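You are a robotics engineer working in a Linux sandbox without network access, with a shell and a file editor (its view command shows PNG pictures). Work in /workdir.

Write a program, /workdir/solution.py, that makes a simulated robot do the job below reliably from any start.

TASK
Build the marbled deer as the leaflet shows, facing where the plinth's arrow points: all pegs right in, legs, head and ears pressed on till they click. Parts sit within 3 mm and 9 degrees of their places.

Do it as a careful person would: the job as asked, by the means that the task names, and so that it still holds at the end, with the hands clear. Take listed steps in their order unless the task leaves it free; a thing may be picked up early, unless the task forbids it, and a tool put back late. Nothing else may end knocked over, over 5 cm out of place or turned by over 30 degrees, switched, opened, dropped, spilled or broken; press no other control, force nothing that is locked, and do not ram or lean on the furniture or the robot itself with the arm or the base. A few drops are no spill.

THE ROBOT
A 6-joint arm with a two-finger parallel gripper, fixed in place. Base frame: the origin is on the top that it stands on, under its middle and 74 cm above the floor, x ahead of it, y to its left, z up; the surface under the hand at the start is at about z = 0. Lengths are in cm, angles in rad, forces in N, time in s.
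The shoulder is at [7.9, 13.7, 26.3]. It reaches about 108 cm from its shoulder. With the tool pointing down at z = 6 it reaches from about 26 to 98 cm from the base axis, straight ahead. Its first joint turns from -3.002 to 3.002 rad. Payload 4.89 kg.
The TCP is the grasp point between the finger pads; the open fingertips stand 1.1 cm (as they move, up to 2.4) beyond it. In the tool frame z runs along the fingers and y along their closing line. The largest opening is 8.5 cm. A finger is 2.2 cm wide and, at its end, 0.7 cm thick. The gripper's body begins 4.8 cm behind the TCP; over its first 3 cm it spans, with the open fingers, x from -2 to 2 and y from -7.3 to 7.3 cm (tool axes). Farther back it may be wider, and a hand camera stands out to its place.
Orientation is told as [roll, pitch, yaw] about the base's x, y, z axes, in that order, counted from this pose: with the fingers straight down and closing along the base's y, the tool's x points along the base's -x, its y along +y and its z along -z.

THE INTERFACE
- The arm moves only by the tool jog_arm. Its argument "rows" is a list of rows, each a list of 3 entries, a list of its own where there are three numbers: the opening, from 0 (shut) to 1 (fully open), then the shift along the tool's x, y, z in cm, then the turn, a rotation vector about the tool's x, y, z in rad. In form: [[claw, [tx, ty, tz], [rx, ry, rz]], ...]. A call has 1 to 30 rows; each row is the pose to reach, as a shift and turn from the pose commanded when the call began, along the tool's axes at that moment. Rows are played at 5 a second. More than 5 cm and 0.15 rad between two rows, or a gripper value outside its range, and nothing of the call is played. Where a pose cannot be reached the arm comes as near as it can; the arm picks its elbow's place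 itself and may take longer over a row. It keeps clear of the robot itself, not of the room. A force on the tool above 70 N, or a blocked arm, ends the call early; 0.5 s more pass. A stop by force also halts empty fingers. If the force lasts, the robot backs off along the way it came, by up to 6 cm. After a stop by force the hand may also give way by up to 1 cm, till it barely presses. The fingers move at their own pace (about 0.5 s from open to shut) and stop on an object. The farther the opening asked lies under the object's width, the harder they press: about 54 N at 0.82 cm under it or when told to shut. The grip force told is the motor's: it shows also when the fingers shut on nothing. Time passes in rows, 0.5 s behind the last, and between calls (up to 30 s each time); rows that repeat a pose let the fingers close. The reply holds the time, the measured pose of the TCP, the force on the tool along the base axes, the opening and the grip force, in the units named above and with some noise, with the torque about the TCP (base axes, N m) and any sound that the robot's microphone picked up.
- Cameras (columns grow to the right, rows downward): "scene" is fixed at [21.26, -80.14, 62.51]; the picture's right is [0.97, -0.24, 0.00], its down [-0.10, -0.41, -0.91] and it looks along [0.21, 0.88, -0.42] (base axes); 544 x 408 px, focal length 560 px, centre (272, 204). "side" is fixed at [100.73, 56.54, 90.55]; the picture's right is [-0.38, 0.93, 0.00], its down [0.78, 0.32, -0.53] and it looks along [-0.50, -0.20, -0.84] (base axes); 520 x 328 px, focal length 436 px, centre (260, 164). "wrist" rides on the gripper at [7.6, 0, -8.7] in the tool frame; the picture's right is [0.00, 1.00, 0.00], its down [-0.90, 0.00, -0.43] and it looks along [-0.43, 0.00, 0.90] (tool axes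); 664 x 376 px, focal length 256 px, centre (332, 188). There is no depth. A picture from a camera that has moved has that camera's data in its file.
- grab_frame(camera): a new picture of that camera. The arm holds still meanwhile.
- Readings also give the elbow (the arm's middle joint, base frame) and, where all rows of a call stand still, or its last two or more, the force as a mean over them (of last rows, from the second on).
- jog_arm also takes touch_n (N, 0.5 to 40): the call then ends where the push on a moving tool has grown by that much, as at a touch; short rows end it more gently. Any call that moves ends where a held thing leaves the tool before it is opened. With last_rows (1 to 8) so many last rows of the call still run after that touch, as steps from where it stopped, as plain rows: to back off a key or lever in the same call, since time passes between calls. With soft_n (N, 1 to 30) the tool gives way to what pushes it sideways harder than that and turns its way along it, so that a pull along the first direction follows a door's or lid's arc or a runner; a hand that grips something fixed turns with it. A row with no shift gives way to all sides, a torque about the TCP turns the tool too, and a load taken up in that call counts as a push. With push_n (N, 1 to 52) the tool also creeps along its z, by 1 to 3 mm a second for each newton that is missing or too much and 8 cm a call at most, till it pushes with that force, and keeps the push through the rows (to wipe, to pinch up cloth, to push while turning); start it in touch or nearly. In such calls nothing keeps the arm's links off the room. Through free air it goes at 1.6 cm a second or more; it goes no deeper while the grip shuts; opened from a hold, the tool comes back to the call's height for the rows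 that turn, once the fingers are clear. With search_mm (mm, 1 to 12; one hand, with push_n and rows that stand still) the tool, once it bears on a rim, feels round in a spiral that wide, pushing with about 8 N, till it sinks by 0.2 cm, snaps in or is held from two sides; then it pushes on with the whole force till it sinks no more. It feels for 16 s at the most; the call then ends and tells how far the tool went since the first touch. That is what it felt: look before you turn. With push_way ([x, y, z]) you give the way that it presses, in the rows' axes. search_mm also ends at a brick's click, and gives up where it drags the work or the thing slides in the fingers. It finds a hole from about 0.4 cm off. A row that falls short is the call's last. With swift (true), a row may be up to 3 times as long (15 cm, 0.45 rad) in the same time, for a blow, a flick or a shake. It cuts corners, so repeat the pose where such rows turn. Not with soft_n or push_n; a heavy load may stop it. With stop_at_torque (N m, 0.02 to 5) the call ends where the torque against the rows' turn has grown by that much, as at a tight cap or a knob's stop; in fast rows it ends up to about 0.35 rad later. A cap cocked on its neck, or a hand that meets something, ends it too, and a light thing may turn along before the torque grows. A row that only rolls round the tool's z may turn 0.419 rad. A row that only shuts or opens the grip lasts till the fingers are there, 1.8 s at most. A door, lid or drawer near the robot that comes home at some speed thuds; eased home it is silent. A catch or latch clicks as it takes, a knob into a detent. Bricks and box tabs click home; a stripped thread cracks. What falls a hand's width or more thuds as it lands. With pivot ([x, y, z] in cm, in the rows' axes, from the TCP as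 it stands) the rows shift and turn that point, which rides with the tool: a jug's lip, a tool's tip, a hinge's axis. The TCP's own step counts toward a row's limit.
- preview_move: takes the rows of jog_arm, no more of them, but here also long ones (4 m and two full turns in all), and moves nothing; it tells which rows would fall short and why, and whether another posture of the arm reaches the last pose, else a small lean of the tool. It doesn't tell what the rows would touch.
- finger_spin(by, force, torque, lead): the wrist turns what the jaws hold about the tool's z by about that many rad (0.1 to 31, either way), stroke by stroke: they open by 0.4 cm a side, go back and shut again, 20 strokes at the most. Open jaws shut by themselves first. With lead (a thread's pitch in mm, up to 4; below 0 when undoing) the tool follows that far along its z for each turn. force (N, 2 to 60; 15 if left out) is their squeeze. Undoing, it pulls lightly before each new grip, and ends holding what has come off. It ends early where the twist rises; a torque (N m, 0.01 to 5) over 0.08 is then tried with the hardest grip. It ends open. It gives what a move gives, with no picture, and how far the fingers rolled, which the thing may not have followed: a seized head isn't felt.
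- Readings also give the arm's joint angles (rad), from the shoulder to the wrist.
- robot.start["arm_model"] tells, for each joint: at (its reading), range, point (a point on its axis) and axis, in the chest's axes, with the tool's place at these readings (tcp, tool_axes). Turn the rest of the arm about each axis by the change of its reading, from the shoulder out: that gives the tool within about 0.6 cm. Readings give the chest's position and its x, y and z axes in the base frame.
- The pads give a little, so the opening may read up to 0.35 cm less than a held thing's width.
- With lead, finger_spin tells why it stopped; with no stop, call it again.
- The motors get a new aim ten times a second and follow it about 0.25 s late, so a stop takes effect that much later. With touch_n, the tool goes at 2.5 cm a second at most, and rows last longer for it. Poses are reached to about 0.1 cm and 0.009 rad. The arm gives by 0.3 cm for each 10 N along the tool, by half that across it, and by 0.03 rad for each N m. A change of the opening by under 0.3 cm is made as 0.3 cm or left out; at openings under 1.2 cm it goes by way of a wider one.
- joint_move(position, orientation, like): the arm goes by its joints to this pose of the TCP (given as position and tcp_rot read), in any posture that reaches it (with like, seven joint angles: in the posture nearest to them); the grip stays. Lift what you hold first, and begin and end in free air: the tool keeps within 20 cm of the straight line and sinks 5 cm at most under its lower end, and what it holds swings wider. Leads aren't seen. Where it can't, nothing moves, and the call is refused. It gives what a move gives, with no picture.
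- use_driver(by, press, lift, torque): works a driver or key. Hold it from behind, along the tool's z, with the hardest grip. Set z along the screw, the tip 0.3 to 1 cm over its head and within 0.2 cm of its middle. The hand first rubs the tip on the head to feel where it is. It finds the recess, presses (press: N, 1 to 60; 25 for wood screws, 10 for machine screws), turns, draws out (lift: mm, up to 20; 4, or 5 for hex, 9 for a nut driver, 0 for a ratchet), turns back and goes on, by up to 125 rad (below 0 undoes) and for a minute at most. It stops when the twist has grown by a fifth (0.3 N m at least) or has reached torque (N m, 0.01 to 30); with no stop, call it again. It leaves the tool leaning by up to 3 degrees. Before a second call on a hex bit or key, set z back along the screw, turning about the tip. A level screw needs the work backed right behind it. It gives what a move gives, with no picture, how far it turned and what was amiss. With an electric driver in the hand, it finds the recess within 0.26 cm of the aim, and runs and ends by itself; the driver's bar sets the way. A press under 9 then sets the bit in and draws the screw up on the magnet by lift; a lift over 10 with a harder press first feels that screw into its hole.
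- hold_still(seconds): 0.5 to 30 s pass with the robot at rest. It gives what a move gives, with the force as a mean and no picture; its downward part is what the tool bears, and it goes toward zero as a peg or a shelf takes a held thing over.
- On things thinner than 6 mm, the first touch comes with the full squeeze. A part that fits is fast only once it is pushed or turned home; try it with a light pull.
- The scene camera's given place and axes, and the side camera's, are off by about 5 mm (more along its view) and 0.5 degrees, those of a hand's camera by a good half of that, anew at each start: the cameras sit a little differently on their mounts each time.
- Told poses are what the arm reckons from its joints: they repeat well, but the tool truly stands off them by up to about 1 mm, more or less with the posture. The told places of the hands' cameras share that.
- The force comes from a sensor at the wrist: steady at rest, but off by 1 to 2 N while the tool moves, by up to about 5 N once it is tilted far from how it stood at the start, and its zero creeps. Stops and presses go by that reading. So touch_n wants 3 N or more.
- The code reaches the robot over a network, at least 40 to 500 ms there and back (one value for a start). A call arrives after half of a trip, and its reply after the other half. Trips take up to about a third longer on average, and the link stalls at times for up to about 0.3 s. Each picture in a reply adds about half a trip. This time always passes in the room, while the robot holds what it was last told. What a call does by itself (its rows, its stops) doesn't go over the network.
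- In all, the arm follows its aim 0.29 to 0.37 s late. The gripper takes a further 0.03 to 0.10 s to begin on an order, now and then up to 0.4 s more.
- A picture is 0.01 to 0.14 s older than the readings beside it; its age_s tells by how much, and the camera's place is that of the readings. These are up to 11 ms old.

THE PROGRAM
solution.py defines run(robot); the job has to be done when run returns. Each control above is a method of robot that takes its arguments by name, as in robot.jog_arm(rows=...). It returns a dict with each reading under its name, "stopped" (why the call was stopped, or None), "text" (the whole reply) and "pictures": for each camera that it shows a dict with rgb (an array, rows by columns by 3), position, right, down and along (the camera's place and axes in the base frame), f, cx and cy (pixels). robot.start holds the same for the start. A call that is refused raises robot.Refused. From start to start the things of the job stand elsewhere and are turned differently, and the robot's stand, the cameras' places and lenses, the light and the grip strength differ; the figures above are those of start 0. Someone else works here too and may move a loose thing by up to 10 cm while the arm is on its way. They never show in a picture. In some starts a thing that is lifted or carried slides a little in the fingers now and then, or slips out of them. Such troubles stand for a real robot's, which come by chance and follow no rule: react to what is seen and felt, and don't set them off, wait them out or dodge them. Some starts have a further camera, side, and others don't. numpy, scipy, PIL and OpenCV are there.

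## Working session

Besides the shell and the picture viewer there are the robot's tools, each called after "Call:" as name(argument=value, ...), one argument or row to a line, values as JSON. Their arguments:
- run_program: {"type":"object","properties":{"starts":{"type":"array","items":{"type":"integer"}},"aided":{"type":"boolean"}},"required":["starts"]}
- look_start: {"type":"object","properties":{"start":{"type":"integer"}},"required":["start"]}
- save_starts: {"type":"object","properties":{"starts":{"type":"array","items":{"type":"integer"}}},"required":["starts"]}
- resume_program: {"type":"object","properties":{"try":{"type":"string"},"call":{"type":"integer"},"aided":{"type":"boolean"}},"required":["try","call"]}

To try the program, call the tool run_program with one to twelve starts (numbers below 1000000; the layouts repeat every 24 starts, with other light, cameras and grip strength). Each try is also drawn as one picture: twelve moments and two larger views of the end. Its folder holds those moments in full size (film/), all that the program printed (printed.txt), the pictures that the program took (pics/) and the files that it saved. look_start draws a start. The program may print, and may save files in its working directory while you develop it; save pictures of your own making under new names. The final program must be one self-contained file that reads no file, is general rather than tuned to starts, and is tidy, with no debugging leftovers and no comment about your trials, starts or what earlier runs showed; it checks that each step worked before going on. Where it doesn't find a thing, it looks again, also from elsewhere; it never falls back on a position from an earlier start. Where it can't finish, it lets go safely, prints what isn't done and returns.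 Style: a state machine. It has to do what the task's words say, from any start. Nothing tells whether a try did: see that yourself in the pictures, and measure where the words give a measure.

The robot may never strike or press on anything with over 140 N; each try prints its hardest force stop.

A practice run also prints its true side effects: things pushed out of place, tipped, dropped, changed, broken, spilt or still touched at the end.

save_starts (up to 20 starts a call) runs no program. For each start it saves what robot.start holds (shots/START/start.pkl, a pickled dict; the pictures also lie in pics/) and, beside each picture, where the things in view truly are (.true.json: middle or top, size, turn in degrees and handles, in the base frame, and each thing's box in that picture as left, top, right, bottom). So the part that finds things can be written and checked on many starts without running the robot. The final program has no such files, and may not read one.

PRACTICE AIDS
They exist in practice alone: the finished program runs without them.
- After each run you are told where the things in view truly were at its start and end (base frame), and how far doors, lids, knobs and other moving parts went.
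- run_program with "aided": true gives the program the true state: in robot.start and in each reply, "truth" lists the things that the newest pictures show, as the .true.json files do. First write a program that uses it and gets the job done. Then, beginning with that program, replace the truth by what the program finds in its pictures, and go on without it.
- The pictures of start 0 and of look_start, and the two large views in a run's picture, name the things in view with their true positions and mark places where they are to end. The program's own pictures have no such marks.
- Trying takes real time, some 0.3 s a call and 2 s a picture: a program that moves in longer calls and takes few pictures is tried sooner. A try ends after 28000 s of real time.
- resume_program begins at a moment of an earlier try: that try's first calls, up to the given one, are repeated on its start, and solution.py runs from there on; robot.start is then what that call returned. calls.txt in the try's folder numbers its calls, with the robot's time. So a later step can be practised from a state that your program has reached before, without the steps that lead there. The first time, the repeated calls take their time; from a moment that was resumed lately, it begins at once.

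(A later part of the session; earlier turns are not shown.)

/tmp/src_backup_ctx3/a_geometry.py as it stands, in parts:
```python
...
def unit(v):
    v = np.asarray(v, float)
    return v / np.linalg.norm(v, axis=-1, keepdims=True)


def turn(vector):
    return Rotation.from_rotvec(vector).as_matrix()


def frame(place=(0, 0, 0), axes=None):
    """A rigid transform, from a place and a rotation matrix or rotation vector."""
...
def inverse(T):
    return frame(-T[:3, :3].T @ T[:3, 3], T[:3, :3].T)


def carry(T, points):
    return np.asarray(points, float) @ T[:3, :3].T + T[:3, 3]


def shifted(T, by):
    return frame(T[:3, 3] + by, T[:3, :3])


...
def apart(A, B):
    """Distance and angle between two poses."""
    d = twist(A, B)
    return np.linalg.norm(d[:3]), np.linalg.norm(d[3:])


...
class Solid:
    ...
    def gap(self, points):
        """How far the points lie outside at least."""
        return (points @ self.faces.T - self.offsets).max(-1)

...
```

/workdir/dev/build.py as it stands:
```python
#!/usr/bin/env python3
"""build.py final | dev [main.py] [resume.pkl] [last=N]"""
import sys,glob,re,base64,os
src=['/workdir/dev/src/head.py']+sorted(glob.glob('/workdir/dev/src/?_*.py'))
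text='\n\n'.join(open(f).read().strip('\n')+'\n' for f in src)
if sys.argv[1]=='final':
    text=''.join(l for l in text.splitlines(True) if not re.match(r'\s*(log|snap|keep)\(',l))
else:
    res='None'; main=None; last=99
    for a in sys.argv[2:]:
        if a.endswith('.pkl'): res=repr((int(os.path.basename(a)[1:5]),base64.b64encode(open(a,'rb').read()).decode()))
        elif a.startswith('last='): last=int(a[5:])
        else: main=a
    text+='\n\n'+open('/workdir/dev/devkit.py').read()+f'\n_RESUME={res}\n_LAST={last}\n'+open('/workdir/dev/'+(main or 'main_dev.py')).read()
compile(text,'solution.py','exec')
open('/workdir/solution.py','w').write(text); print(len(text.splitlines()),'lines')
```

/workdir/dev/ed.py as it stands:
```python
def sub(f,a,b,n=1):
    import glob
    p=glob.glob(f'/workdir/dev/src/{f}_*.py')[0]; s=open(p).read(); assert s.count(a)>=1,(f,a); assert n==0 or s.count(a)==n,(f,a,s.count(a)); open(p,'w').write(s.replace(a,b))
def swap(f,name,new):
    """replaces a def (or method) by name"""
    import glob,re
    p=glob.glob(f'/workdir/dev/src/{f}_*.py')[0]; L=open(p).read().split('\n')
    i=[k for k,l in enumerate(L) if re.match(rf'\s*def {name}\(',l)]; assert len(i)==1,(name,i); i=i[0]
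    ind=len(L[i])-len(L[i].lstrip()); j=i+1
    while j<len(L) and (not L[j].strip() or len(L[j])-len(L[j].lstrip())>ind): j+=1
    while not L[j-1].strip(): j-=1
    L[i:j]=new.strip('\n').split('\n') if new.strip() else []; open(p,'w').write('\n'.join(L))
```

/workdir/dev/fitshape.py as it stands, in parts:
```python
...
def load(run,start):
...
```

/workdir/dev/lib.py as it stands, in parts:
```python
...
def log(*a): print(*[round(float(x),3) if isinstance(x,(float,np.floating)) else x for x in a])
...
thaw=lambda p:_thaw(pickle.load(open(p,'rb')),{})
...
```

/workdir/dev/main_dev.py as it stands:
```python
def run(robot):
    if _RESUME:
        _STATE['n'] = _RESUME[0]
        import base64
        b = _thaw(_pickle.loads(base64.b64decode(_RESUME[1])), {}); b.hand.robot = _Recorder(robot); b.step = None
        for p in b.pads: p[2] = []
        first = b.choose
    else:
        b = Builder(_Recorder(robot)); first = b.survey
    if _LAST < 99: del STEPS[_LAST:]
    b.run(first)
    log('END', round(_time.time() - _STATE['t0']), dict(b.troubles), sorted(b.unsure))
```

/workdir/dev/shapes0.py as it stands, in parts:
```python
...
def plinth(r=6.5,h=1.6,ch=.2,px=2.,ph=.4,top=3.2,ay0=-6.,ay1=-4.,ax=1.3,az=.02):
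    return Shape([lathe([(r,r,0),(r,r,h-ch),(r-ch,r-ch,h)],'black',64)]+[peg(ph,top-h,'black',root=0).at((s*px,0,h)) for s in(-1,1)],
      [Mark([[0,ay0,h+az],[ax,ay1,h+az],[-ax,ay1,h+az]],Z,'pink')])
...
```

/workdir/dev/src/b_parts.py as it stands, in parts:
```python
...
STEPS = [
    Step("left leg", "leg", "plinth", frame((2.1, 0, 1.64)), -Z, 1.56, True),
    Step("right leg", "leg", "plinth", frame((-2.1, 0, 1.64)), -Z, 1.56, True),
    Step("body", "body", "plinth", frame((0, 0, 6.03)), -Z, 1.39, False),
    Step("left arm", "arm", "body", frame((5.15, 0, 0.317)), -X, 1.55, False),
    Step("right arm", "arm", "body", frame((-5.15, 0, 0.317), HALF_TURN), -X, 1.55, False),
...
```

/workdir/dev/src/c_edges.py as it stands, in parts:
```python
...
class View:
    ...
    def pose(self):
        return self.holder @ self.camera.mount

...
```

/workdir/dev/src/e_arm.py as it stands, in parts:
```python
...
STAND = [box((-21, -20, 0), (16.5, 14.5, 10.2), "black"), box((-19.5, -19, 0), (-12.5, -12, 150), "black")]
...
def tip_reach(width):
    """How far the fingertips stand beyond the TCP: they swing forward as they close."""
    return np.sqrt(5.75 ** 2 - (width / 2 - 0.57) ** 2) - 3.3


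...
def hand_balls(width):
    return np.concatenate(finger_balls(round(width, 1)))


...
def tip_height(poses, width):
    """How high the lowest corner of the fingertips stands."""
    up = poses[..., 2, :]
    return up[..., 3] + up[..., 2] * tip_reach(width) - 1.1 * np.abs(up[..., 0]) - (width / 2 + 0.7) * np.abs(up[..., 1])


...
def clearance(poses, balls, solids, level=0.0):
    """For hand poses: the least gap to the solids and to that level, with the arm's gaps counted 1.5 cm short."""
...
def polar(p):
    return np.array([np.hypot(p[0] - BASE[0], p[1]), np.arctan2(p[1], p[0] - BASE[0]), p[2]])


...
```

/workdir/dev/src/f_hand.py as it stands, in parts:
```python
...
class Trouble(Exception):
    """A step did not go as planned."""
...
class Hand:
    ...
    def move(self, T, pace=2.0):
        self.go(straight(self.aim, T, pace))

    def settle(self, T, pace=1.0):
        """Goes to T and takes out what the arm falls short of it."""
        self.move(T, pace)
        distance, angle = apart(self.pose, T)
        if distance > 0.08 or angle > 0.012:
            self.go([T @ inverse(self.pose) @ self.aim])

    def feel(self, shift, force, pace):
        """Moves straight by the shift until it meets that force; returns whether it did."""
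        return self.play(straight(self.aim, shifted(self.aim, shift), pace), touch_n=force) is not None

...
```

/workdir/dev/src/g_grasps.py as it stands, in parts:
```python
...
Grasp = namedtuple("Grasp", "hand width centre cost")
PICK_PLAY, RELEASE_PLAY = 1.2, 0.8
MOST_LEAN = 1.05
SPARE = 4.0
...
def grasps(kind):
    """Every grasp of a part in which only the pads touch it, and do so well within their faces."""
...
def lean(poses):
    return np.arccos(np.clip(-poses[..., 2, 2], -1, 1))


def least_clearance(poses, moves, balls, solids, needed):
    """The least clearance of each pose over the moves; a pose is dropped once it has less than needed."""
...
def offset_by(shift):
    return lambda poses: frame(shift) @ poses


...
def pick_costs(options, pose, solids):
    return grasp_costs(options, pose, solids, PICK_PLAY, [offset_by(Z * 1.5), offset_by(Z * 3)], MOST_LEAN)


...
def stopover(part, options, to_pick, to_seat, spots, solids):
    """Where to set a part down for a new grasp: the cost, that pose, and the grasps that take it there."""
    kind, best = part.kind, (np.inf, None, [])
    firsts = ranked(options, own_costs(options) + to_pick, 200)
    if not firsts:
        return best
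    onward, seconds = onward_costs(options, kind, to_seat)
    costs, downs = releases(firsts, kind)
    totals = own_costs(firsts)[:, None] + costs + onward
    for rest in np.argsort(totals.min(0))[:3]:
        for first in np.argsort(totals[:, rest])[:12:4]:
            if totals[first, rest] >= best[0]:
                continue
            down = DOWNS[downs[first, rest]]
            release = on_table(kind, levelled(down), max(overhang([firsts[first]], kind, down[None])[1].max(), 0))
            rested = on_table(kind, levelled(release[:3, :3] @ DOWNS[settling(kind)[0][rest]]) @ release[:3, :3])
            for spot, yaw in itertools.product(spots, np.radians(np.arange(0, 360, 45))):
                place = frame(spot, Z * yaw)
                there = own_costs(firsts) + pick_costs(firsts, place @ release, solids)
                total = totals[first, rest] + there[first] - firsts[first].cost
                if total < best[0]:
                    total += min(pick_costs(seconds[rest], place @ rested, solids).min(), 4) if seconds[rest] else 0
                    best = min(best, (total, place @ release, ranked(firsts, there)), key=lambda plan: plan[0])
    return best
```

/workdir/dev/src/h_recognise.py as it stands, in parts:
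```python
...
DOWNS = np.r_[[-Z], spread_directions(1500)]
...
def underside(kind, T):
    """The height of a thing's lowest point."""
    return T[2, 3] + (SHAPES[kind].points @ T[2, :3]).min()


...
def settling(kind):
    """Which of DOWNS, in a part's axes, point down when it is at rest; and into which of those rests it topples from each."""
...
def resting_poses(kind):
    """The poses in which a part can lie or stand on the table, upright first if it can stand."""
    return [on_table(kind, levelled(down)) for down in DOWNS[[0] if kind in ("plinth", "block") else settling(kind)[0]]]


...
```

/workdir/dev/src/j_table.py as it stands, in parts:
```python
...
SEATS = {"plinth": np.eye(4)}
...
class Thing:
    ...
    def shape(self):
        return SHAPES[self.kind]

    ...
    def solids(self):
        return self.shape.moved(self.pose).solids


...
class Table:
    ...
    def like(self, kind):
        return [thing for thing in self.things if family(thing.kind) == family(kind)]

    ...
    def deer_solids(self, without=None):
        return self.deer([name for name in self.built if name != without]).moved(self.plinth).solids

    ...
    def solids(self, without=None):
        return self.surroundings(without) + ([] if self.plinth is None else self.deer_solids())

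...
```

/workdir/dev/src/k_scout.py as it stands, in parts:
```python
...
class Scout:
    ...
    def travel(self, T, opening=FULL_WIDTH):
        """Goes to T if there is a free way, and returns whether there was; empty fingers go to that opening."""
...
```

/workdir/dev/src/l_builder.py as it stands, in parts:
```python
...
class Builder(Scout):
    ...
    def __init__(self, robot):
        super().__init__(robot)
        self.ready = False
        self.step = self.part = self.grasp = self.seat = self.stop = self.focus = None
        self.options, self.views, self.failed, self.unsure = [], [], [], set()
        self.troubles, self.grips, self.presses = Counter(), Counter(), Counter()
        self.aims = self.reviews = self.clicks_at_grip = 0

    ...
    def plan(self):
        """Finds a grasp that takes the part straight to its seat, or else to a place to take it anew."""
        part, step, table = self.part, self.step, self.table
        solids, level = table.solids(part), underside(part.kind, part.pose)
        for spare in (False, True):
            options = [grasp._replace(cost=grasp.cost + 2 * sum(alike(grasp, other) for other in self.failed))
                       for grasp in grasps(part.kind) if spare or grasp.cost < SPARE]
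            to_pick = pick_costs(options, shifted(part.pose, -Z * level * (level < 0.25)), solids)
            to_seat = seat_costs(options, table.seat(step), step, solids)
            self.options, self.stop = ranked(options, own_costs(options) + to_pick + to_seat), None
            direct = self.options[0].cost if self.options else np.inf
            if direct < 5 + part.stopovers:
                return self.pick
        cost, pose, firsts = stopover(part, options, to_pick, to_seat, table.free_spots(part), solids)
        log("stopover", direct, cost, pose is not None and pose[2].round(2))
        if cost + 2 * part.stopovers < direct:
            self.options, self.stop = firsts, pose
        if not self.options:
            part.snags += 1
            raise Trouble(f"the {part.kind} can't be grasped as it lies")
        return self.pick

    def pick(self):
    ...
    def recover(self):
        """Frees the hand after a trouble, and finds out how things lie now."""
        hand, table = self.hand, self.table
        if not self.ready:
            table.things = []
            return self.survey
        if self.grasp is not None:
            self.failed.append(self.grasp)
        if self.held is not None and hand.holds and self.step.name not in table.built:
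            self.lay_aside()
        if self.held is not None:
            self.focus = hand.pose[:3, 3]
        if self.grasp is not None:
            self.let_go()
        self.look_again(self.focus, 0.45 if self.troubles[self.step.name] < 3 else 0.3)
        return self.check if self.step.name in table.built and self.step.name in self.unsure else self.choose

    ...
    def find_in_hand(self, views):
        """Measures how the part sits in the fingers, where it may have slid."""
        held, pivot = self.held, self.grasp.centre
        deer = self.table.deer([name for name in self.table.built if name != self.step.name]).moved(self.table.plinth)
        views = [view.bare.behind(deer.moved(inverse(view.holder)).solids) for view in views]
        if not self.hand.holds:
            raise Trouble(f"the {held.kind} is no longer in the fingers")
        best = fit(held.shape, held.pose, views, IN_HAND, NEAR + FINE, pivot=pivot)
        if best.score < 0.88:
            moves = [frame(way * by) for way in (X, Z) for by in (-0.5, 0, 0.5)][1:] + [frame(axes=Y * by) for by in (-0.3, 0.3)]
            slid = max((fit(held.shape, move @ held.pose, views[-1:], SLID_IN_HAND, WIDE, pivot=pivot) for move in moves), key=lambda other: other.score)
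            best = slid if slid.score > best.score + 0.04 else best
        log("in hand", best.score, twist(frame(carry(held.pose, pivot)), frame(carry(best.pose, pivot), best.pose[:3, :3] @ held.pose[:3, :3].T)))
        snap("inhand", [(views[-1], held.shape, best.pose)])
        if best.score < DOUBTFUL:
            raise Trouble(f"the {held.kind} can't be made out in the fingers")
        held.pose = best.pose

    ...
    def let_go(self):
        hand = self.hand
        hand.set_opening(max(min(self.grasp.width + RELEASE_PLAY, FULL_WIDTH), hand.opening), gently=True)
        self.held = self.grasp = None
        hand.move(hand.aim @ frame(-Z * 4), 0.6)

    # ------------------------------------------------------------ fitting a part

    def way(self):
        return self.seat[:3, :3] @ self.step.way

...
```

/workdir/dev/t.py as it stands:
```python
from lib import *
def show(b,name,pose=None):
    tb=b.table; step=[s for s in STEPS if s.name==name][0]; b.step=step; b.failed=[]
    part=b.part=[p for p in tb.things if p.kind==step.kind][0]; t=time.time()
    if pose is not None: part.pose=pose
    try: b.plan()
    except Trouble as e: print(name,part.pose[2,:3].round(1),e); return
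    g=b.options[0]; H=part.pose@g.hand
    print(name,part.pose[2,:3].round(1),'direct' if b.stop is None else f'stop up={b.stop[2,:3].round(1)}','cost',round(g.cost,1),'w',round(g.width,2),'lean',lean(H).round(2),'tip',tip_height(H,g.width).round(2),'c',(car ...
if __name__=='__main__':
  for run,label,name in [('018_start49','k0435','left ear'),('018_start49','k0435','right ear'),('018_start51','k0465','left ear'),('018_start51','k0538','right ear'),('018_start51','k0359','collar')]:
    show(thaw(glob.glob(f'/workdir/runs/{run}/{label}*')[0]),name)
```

```bash
cd /workdir/dev; ls ../runs/018_start51/k0[5-7]* | head -4; cat > t2.py <<'E'
from t import *
b=thaw(sorted(glob.glob('/workdir/runs/018_start51/k0*right_ear.pkl'))[1]); tb=b.table
show(b,'right ear')
part=b.part; blk=tb.like('block')[0]; print(part.pose, part.score, blk.score, blk.pose[:3,3])
P=carry(inverse(blk.pose)@part.pose,part.shape.points); print('in block frame',P.min(0),P.max(0), 'peg tip',carry(inverse(blk.pose)@part.pose,(0,0,-1.13)),'leaf',carry(inverse(blk.pose)@part.pose,(-1.2,0,1.7)))
o=grasps(part.kind); pose=shifted(part.pose,-Z*underside(part.kind,part.pose))
for nm,sol in [('none',[]),('block',blk.solids),('leaflet',tb.leaflet.solids),('walls',tb.walls),('deer',tb.deer_solids()),('antlers',sum([t.solids for t in tb.like('antler')],[]))]:
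    c=pick_costs(o,pose,sol); print(nm,Counter(round(float(g.width),2) for g,x in zip(o,c) if np.isfinite(x)))
E
python3 t2.py
```

```text
../runs/018_start51/k0538_right_ear.pkl
../runs/018_start51/k0553_right_ear.pkl
../runs/018_start51/k0568_right_ear.pkl
../runs/018_start51/k0583_right_ear.pkl
stopover inf inf False
right ear [0.1 1.  0.1] the right ear can't be grasped as it lies
[[-0.85   0.14  -0.508  5.468]
 [-0.51   0.023  0.86  73.028]
 [ 0.132  0.99   0.052  0.487]
 [ 0.     0.     0.     1.   ]] 1.8817012223345224 0.7434205764453236 [12.495 80.747 -0.17 ]
in block frame [-9.473  5.21  -0.125] [-4.336  7.321  1.312] peg tip [-9.311  5.522  0.577] leaf [-6.325  6.253  0.565]
none Counter({5.15: 148, 0.71: 45, 2.11: 40, 2.08: 38, 2.27: 12})
block Counter()
leaflet Counter({5.15: 133, 0.71: 45, 2.11: 40, 2.08: 38, 2.27: 12})
walls Counter({5.15: 148, 0.71: 45, 2.11: 40, 2.08: 38, 2.27: 12})
deer Counter({5.15: 28, 0.71: 18, 2.11: 10, 2.08: 8})
antlers Counter({5.15: 89, 2.08: 30, 2.11: 28, 0.71: 27, 2.27: 8})
```

```bash
cd /workdir/dev; cat >> src/g_grasps.py <<'E'


def shoves(part, solids, home):
    """Ways to push a part to where it has more room, best first: the fingers' opening, the hand's pose behind it, and the shift."""
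    points = carry(part.pose, np.concatenate([solid.points[::1 + len(solid.points) // 60] for solid in part.shape.solids]))
    level, place = max(underside(part.kind, part.pose), 0), part.place
    near = [solid for solid in solids + STAND if solid.gap(place) < 30 and solid.points[:, 2].max() > level + 0.5]

    def room(where):
        return min([solid.gap(where).min() for solid in near], default=np.inf)

    plans, least = [], min(room(points), 0.1) - 0.12
    for way in turn(np.radians(np.arange(0, 360, 10))[:, None] * Z) @ X:
        free = list(itertools.takewhile(lambda length: room(points + way * length) > least, range(1, 12)))
        for length in free[2::2]:
            end = place + way * length
            worth = min(room(points + way * length), 3) + 0.25 * min(room(end + 12 * Z), 12) - 0.2 * max(polar(end)[0] - 85, 0)
            plans.append((0.08 * length + 0.02 * np.linalg.norm(end - home) - worth, way, length))
    for _, way, length in sorted(plans, key=lambda plan: plan[0]):
        across, hands, costs = np.cross(Z, way), [], []
        for sign, pitch, roll, aside in itertools.product((1, -1), (0, -0.3, 0.3, -0.6, 0.6), (0, -0.3, 0.3), (0, -0.4, 0.4, -0.8, 0.8)):
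            R = turn(way * roll) @ turn(across * pitch) @ np.c_[sign * way, -sign * across, -Z]
            T = frame(place + across * aside + way * (((points - place) @ way).min() - 1.7 - 1.5 * max(pitch, 0)) - R[:, 2] * tip_reach(SHOVE_WIDTH), R)
            hands.append(shifted(T, Z * (level + 0.15 - tip_height(T, SHOVE_WIDTH))))
            costs.append(abs(pitch) + 2 * abs(roll) + abs(aside))
        hands, shift, balls = np.array(hands), way * (length + 0.6), hand_balls(SHOVE_WIDTH)
        gaps = least_clearance(hands, map(backed_off, (0, 2, 4)), balls, solids + part.solids, 0.1)
        gaps = np.minimum(gaps, least_clearance(hands, [offset_by(shift * share) for share in (1, 0.75, 0.5, 0.25)], balls, solids, 0.1))
        if gaps.max() >= 0.1:
            yield hands[np.argmin(np.where(gaps >= 0.1, costs, np.inf))], shift
E
python3 - <<'E'
from ed import *
sub('g',"best first: the fingers' opening, the hand's pose behind it, and the shift.","best first: the hand's pose behind it, and the shift.")
sub('g',"PICK_PLAY, RELEASE_PLAY = 1.2, 0.8\n","PICK_PLAY, RELEASE_PLAY, SHOVE_WIDTH = 1.2, 0.8, 0.8\n")
sub('g','''            down = DOWNS[downs[first, rest]]
''','''            down, now = DOWNS[downs[first, rest]], -part.pose[2, :3]
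            down = now if down @ now > 0.95 and underside(kind, part.pose) < 0.25 else down
''')
sub('l','''        if not self.options:
            part.snags += 1
            raise Trouble(f"the {part.kind} can't be grasped as it lies")
        return self.pick
''','''        return self.pick if self.options and (len(self.failed) < 3 or direct < 4) else self.nudge

    def nudge(self):
        """Pushes a part that can't be grasped as it lies to where there is more room."""
        hand, part, table = self.hand, self.part, self.table
        self.grips[self.step.name] += 1
        part.snags += 1
        for pose, shift in itertools.islice(shoves(part, table.solids(part), table.plinth[:3, 3]), 6):
            if self.travel(pose @ frame(-Z * 4), SHOVE_WIDTH):
                break
        else:
            raise Trouble(f"the {part.kind} can be neither grasped nor pushed as it lies")
        log("nudge", shift, lean(pose))
        hand.settle(pose @ frame(-Z * 4))
        self.engaged, start = True, pose[:3, 3]
        if not hand.feel((pose - hand.aim)[:3, 3], 5, 0.25) or apart(hand.pose, pose)[0] < 0.3:
            hand.feel(shift, 8, 0.4)
            part.pose = shifted(part.pose, unit(shift) * max((hand.pose[:3, 3] - start) @ unit(shift) - 0.6, 0))
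            hand.move(shifted(hand.aim, -0.3 * unit(shift)))
        self.withdraw()
        part.score, self.failed = 0.0, []
        return self.examine
''')
sub('l',"self.ready = False\n","self.ready = self.engaged = False\n")
sub('l','''        self.held = self.grasp = None
        hand.move(hand.aim @ frame(-Z * 4), 0.6)
''','''        self.held = self.grasp = None
        self.withdraw()

    def withdraw(self):
        self.engaged = False
        self.hand.move(self.hand.aim @ frame(-Z * 4), 0.6)
''')
sub('l','''        if self.grasp is not None:
            self.let_go()
        self.look_again''','''        if self.grasp is not None:
            self.let_go()
        if self.engaged:
            self.withdraw()
        self.look_again''')
sub('l','''            best = slid if slid.score > best.score + 0.04 else best
''','''            way = np.linalg.norm(carry(slid.pose, pivot) - carry(best.pose, pivot))
            best = slid if slid.score > best.score + (0.04 if best.score < 0.6 else min(0.06 + 0.3 * way, 0.16)) else best
''')
E
cat > t2.py <<'E'
from t import *
b=thaw(sorted(glob.glob('/workdir/runs/018_start51/k0*right_ear.pkl'))[1]); tb=b.table
show(b,'right ear') if 0 else None
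part=[p for p in tb.things if p.kind=='right ear'][0]; blk=tb.like('block')[0]; t=time.time()
for T,s in itertools.islice(shoves(part,tb.solids(part),tb.plinth[:3,3]),5): print(s@blk.pose[:3,:3],lean(T).round(2),carry(inverse(blk.pose)@T,Z*2.4),round(time.time()-t,1))
E
python3 t2.py
```

```text
(no output)
```

```bash
cd /workdir/dev; cat >> t2.py <<'E'
solids=tb.solids(part); points = carry(part.pose, np.concatenate([solid.points[::1 + len(solid.points) // 60] for solid in part.shape.solids]))
print(blk.solids[0].gap(points).min(),[round(float(s.gap(points).min()),2) for s in solids if s.gap(points).min()<6])
print(carry(inverse(blk.pose),tb.plinth[:3,3]),[carry(inverse(blk.pose),a.place) for a in tb.like('antler')])
near = [solid for solid in solids + STAND if solid.gap(part.place) < 30 and solid.points[:, 2].max() > 0.5]
room=lambda w:min(s.gap(w).min() for s in near)
for a in range(0,360,20):
    way=turn(Z*np.radians(a))@X; print((way@blk.pose[:3,:3]).round(2),[round(float(room(points+way*l)),2) for l in (1,3,5,9)])
E
python3 t2.py
```

```text
6.41440564861319 [-0.1, 3.62, 2.91, 1.82, 2.58, 4.61, 4.99, 5.68]
[-25.344  -8.005   0.036] [array([-2.142,  3.331,  4.386]), array([2.143, 3.331, 4.38 ])]
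[ 0.1  -0.99  0.  ] [-0.89, -0.97, -0.76, -1.18]
[ 0.44 -0.9   0.  ] [-0.89, -0.97, -0.97, -1.01]
[ 0.72 -0.7   0.  ] [-0.76, -0.97, -0.97, 0.15]
[ 0.91 -0.41  0.  ] [-0.48, -0.91, -0.97, -0.97]
[ 1.   -0.07  0.  ] [-0.17, -0.31, -0.43, -0.71]
[ 0.96  0.27 -0.  ] [0.18, 0.73, 1.28, 2.37]
[ 0.81  0.59 -0.  ] [0.49, 1.66, 2.84, 5.19]
[ 0.56  0.83 -0.  ] [0.73, 2.39, 4.05, 4.18]
[ 0.24  0.97 -0.  ] [0.87, 2.81, 4.75, 2.13]
[-0.1   0.99 -0.  ] [0.9, 2.89, 4.48, 0.52]
[-0.44  0.9  -0.  ] [0.8, 2.6, 4.4, 0.96]
[-0.72  0.7  -0.  ] [0.6, 1.99, 3.38, 2.4]
[-0.91  0.41 -0.  ] [0.31, 1.13, 1.94, 3.58]
[-1.    0.07 -0.  ] [-0.02, 0.12, 0.26, 1.35]
[-0.96 -0.27  0.  ] [-0.37, -0.69, -0.85, 0.99]
[-0.81 -0.59  0.  ] [-0.65, -0.96, -0.96, 0.01]
[-0.56 -0.83  0.  ] [-0.89, -0.96, -0.96, -0.81]
[-0.24 -0.97  0.  ] [-0.89, -0.97, -0.8, -1.18]
```

```bash
cd /workdir/dev; python3 - <<'E'
from ed import *
sub('g','''        for sign, pitch, roll, aside in itertools.product((1, -1), (0, -0.3, 0.3, -0.6, 0.6), (0, -0.3, 0.3), (0, -0.4, 0.4, -0.8, 0.8)):
            R = turn(way * roll) @ turn(across * pitch) @ np.c_[sign * way, -sign * across, -Z]
            T = frame(place + across * aside + way * (((points - place) @ way).min() - 1.7 - 1.5 * max(pitch, 0)) - R[:, 2] * tip_reach(SHOVE_WIDTH), R)
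            hands.append(shifted(T, Z * (level + 0.15 - tip_height(T, SHOVE_WIDTH))))
            costs.append(abs(pitch) + 2 * abs(roll) + abs(aside))
        hands, shift, balls = np.array(hands), way * (length + 0.6), hand_balls(SHOVE_WIDTH)
''','''        for x, pitch, roll, aside in itertools.product((way, -way, across, -across), (0, -0.3, 0.3, -0.6, 0.6), (0, -0.3, 0.3), (0, -0.4, 0.4, -0.8, 0.8)):
            R = turn(way * roll) @ turn(across * pitch) @ np.c_[x, np.cross(x, Z), -Z]
            T = frame(place + across * aside + way * (((points - place) @ way).min() - 2.1) - R[:, 2] * tip_reach(SHOVE_WIDTH), R)
            hands.append(shifted(T, Z * (level + 0.15 - tip_height(T, SHOVE_WIDTH))))
            costs.append(abs(pitch) + 2 * abs(roll) + abs(aside) + 0.5 * abs(x @ across))
        hands, shift, balls = np.array(hands), way * (length + 1.0), hand_balls(SHOVE_WIDTH)
''')
sub('l',"@ unit(shift) - 0.6, 0))","@ unit(shift) - 1.0, 0))")
E
head -5 t2.py > t3.py; python3 t3.py
cat > t2.py <<'E'
from t import *
# every rest of every part on a free spot: what does the planner do?
run='018_start49'
base=thaw(glob.glob(f'/workdir/runs/{run}/k0076*')[0])
names=sys.argv[1:]
for name in names:
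    b=thaw(glob.glob(f'/workdir/runs/{run}/k0076*')[0]); tb=b.table
    for s in STEPS:
        if s.name==name: break
        tb.built[s.name]=SEATS[s.name]; tb.things.remove(tb.like(s.kind)[0] if 'ear' not in s.kind else [t for t in tb.things if t.kind==s.kind][0])
    found,basin=settling(s.kind)
    for i,r in enumerate(resting_poses(s.kind)):
        if (basin==i).mean()>0.08: show(b,name,frame((40,40,0),Z*1.0)@r)
E
python3 t2.py head tail collar muzzle "left antler" "left arm" body
```

```text
head [0. 0. 1.] direct cost 0.0 w 5.79 lean 0.0 tip 2.2 c [ 0.   0.  -1.2] t 2.2
stopover inf 8.433 [-0.21  0.1   0.97  0.8 ]
head [ 0.  1. -0.] stop up=[-0.2  0.1  1. ] cost 6.0 w 7.25 lean 0.58 tip -0.01 c [ 0.    0.   -0.56] t 4.1
stopover inf 9.028 [ 0.2  -0.06  0.98  0.83]
head [ 0. -1. -0.] stop up=[ 0.2 -0.1  1. ] cost 6.3 w 7.25 lean 0.59 tip 0.07 c [ 0.    0.   -0.44] t 4.0
tail [0. 0. 1.] direct cost 0.7 w 2.21 lean 0.17 tip -0.01 c [ 0.4   0.   -0.56] t 1.6
stopover inf 7.536 [0.09 0.84 0.53 2.02]
tail [ 0.   0.2 -1. ] stop up=[0.1 0.8 0.5] cost 2.7 w 2.21 lean 1.02 tip 0.1 c [-0.4  0.  -0.8] t 4.4
stopover inf 7.857 [-0.11  0.62  0.78  1.29]
tail [-1.   0.2 -0.2] stop up=[-0.1  0.6  0.8] cost 4.2 w 1.94 lean 0.67 tip 0.05 c [ 0.4   0.   -0.44] t 4.1
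stopover inf 6.994 [0.23 0.58 0.78 1.22]
tail [ 1.   0.2 -0.1] stop up=[0.2 0.6 0.8] cost 3.4 w 1.94 lean 0.49 tip 0.03 c [ 0.    0.   -0.44] t 4.2
collar [0. 0. 1.] direct cost 0.8 w 4.98 lean 0.0 tip -0.01 c [ 0.    0.   -0.44] t 2.8
stopover inf 11.494 [-0.16 -0.92  0.36  2.25]
collar [-0.1 -0.1 -1. ] stop up=[-0.2 -0.9  0.4] cost 5.0 w 4.98 lean 0.95 tip -0.0 c [-0.75  0.   -0.32] t 5.3
muzzle [0. 0. 1.] direct cost 0.9 w 3.59 lean 0.35 tip 0.16 c [ 0.4   0.   -0.56] t 2.3
stopover inf 9.606 [0.06 0.99 0.1  1.25]
muzzle [ 0.  -0.1 -1. ] stop up=[0.1 1.  0.1] cost 2.4 w 3.59 lean 0.83 tip 0.07 c [ 0.    0.   -0.56] t 7.2
stopover inf 2.765 [0.   0.17 0.99 0.13]
muzzle [0.  1.  0.3] stop up=[0.  0.2 1. ] cost 1.1 w 3.59 lean 0.58 tip 0.07 c [ 0.    0.   -0.56] t 8.2
stopover inf 6.394 [ 0.19 -0.75  0.64  1.54]
muzzle [ 0.9 -0.5 -0. ] stop up=[ 0.2 -0.7  0.6] cost 2.4 w 2.52 lean 0.71 tip 0.01 c [ 0.   0.  -1.2] t 6.9
stopover 5.367 6.373 [-0.18 -0.67  0.72  1.28]
muzzle [-0.9 -0.5  0. ] direct cost 5.4 w 2.52 lean 0.9 tip 0.38 c [-0.    0.   -0.56] t 6.4
stopover 5.134 5.709 [ 0.01 -1.   -0.04  0.72]
left antler [ 0. -1. -0.] direct cost 5.1 w 0.96 lean 0.04 tip 0.02 c [ 0.    0.   -0.56] t 7.7
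stopover 5.514 6.919 [ 0.16  0.99 -0.05  0.72]
left antler [ 0.2  1.  -0. ] direct cost 5.5 w 0.96 lean 0.93 tip 0.04 c [-0.75  0.   -0.2 ] t 7.1
stopover inf 8.074 [ 0.13  0.98 -0.17  1.38]
left antler [ 0.6  0.8 -0. ] stop up=[ 0.1  1.  -0.2] cost 2.7 w 0.96 lean 0.16 tip 0.02 c [ 0.    0.   -0.44] t 6.8
stopover inf 9.379 [ 0.56 -0.82  0.14  0.66]
left antler [ 0.9 -0.5 -0. ] stop up=[ 0.6 -0.8  0.1] cost 2.3 w 0.98 lean 0.51 tip 0.16 c [ 0.    0.   -0.44] t 6.8
stopover inf 6.112 [-0.03 -0.06  1.    0.05]
left arm [-1. -0.  0.] stop up=[-0.  -0.1  1. ] cost 1.8 w 2.59 lean 0.69 tip -0.01 c [ 0.    0.   -0.56] t 7.7
stopover inf 10.105 [-0.03 -0.06  1.    0.05]
left arm [ 0.3 -1.   0. ] stop up=[-0.  -0.1  1. ] cost 5.8 w 2.33 lean 0.69 tip 0.09 c [ 0.4  0.  -0.8] t 4.5
stopover inf 9.85 [0. 0. 1. 0.]
left arm [0.3 0.9 0. ] stop up=[0. 0. 1.] cost 5.8 w 2.33 lean 0.83 tip 0.21 c [ 0.4  0.  -0.8] t 5.1
body [0. 0. 1.] direct cost 0.0 w 1.21 lean 0.0 tip 7.1 c [ 0.   0.  -1.2] t 3.5
body [ 0. -1. -0.] direct cost 1.7 w 1.21 lean 0.74 tip 1.25 c [ 0.   0.  -0.8] t 2.1
body [ 0.  1. -0.] direct cost 1.7 w 1.21 lean 0.72 tip 1.34 c [-0.   0.  -0.8] t 2.1
```

```bash
cd /workdir/dev; cat >> t3.py <<'E'
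way=blk.pose[:3,:3]@unit([-1,0.07,0]); across=np.cross(Z,way); points=carry(part.pose,part.shape.points); place=part.place; print(carry(inverse(blk.pose),place))
for x in (way,across):
  for roll in (0,-0.3,0.3):
    R = turn(way * roll) @ np.c_[x, np.cross(x, Z), -Z]
    T = frame(place + across * -0.8 + way * (((points - place) @ way).min() - 2.1) - R[:, 2] * tip_reach(SHOVE_WIDTH), R)
    T=shifted(T, Z * (0.15 - tip_height(T, SHOVE_WIDTH)))
    print(roll,[ (nm,[round(float(clearance(shifted(T,way*d),hand_balls(0.8),sol,-0.5)[0]),1) for d in (0,5,10)]) for nm,sol in [('block',blk.solids),('leaflet',tb.leaflet.solids),('deer',tb.deer_solids()),('antlers',sum([t.solids for t in tb.like('antler')],[]))]])
E
python3 t3.py
```

```text
[-6.891  6.032  0.547]
0 [('block', [-0.4, -0.1, -0.1]), ('leaflet', [0.6, 0.6, 0.6]), ('deer', [0.2, -2.5, -2.2]), ('antlers', [-1.1, 0.6, 0.6])]
-0.3 [('block', [-0.7, -0.4, -0.3]), ('leaflet', [0.7, 0.7, 0.7]), ('deer', [-0.8, -3.1, -1.8]), ('antlers', [-1.0, 0.7, 0.7])]
0.3 [('block', [0.0, 0.4, 0.5]), ('leaflet', [0.7, 0.7, 0.7]), ('deer', [0.7, -0.1, -0.2]), ('antlers', [0.4, 0.7, 0.7])]
0 [('block', [0.0, 0.4, 0.6]), ('leaflet', [0.6, 0.6, 0.6]), ('deer', [0.2, -2.5, -2.2]), ('antlers', [0.6, 0.6, 0.6])]
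-0.3 [('block', [-0.4, -0.1, 0.3]), ('leaflet', [0.7, 0.7, 0.7]), ('deer', [-0.8, -3.1, -1.8]), ('antlers', [-0.8, -0.6, 0.7])]
0.3 [('block', [0.1, 0.4, 0.7]), ('leaflet', [0.7, 0.7, 0.7]), ('deer', [0.7, -0.1, -0.2]), ('antlers', [0.7, 0.7, 0.7])]
```

```bash
cd /workdir/dev; python3 - <<'E'
from ed import *
sub('g','''        for x, pitch, roll, aside in itertools.product((way, -way, across, -across), (0, -0.3, 0.3, -0.6, 0.6), (0, -0.3, 0.3), (0, -0.4, 0.4, -0.8, 0.8)):
            R = turn(way * roll) @ turn(across * pitch) @ np.c_[x, np.cross(x, Z), -Z]
            T = frame(place + across * aside + way * (((points - place) @ way).min() - 2.1) - R[:, 2] * tip_reach(SHOVE_WIDTH), R)
            hands.append(shifted(T, Z * (level + 0.15 - tip_height(T, SHOVE_WIDTH))))
            costs.append(abs(pitch) + 2 * abs(roll) + abs(aside) + 0.5 * abs(x @ across))
''','''        behind = bulk + way * (((points - bulk) @ way).min() - 2.1)
        for x, pitch, roll in itertools.product((way, -way, across, -across), np.linspace(-0.6, 0.6, 5), np.linspace(-0.6, 0.6, 7)):
            R = turn(way * roll) @ turn(across * pitch) @ np.c_[x, np.cross(x, Z), -Z]
            T = frame(behind - R[:, 2] * tip_reach(SHOVE_WIDTH), R)
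            for aside in np.linspace(-1, 1, 5):
                hands.append(shifted(T, across * aside + Z * (level + 0.15 - tip_height(T, SHOVE_WIDTH))))
                costs.append(abs(pitch) + 2 * abs(roll) + abs(aside) + 0.5 * abs(x @ across))
''')
sub('g',"level, place = max(underside(part.kind, part.pose), 0), part.place\n    near = [solid for solid in solids + STAND if solid.gap(place) < 30","level, bulk = max(underside(part.kind, part.pose), 0), part.solids[0].middle\n    near = [solid for solid in solids + STAND if solid.gap(bulk) < 30")
sub('g',"end = place + way * length","end = bulk + way * length")
E
head -5 t3.py > t2.py; python3 t2.py; python3 - <<'E'
import json,glob
for s in list(range(0,28)):
    tr={}
    for f in glob.glob(f'/workdir/shots/{s}/pics/*.true.json'):
        for t in json.load(open(f))['things']: tr[t['name']+str(t['centre'])]=t
    import numpy as np
    pl=[t for t in tr.values() if 'plinth' in t['name']]
    print(s,[(t['centre'],t['tilt'],round(float(np.linalg.norm((np.array(t['centre'])-pl[0]['centre'])[:2])))if pl else None) for t in tr.values() if 'ear' in t['name']])
E
```

```text
[-11.97    0.852  -0.01 ] 0.36 [-2.153  6.982  0.88 ] 7.1
[-9.975  0.71  -0.008] 0.36 [-2.153  6.982  0.88 ] 23.7
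[-7.98   0.568 -0.006] 0.36 [-2.153  6.982  0.88 ] 26.8
[-5.985  0.426 -0.005] 0.36 [-2.153  6.982  0.88 ] 28.2
[-3.99   0.284 -0.003] 0.2 [-2.167  6.982  0.564] 30.1
0 [([58.6, 42.4, 1.0], 84, 17), ([52.3, 72.7, 0.5], 84, 45)]
1 [([11.8, 67.3, 0.5], 85, 12), ([-4.8, 95.1, 0.5], 84, 43)]
2 [([3.8, 77.6, 0.9], 85, 23), ([3.0, 90.3, 0.6], 87, 35)]
3 [([5.8, 74.5, 0.5], 86, 23), ([-0.4, 88.0, 0.5], 84, 38)]
4 [([2.9, 59.5, 0.5], 85, 15), ([11.9, 90.3, 0.5], 84, 35)]
5 [([54.9, -43.3, 0.5], 85, 18), ([70.3, -66.7, 0.5], 84, 37)]
6 [([41.1, 45.8, 0.5], 85, 12), ([45.4, 65.0, 0.5], 84, 32)]
7 [([2.2, 57.9, 0.5], 85, 12), ([4.3, 79.5, 0.5], 84, 21)]
8 [([49.7, 53.4, 0.5], 85, 19), ([52.1, 74.0, 0.5], 84, 39)]
9 [([9.7, 61.3, 0.7], 101, 18), ([10.2, 90.6, 0.5], 84, 42)]
10 [([1.5, 80.1, 0.5], 85, 29), ([16.0, 89.4, 0.9], 84, 33)]
11 [([43.9, 55.6, 0.5], 85, 20), ([54.9, 70.3, 0.5], 84, 34)]
12 [([48.0, 56.2, 0.5], 85, 19), ([69.7, 69.1, 0.5], 84, 42)]
13 [([41.4, 52.5, 0.5], 85, 12), ([53.5, 61.9, 0.5], 84, 22)]
14 [([70.9, -8.2, 3.0], 4, 17), ([88.0, 0.1, 0.5], 84, 36)]
15 [([12.2, 68.5, 1.6], 116, 14), ([2.6, 90.9, 0.5], 84, 38)]
16 [([51.6, -38.9, 0.5], 85, 14), ([68.1, -66.1, 0.5], 84, 42)]
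17 [([54.6, -49.3, 0.5], 85, 17), ([65.1, -58.7, 0.5], 84, 30)]
18 [([48.2, 53.2, 0.5], 85, 18), ([77.0, 61.3, 0.5], 84, 40)]
19 [([70.5, 9.1, 0.5], 85, 16), ([83.2, 2.0, 0.5], 84, 23)]
20 [([18.8, 76.3, 3.0], 4, 16), ([20.2, 97.2, 0.5], 84, 37)]
21 [([15.5, 74.9, 3.0], 4, 13), ([9.4, 76.0, 0.5], 84, 15)]
22 [([65.9, -11.1, 0.5], 85, 13), ([90.4, -25.9, 0.5], 84, 40)]
23 [([3.3, 56.9, 0.5], 85, 12), ([5.1, 89.8, 0.5], 84, 32)]
24 [([58.6, 42.4, 1.0], 84, 17), ([52.3, 72.6, 0.5], 84, 45)]
25 [([11.8, 67.3, 0.5], 85, 12), ([-4.8, 95.1, 0.5], 84, 43)]
26 [([3.8, 77.6, 0.9], 85, 23), ([3.0, 90.3, 0.6], 87, 35)]
27 [([5.7, 74.5, 0.5], 86, 23), ([-0.6, 88.0, 0.5], 84, 38)]
```

```bash
cd /workdir; sed -i 's/    if _LAST < 99: del STEPS\[_LAST:\]/    if _LAST < 99: del STEPS[_LAST:]\n    globals()["MOST_TROUBLES"] = 7/' dev/main_dev.py; python3 dev/build.py dev
```

```text
2466 lines
```

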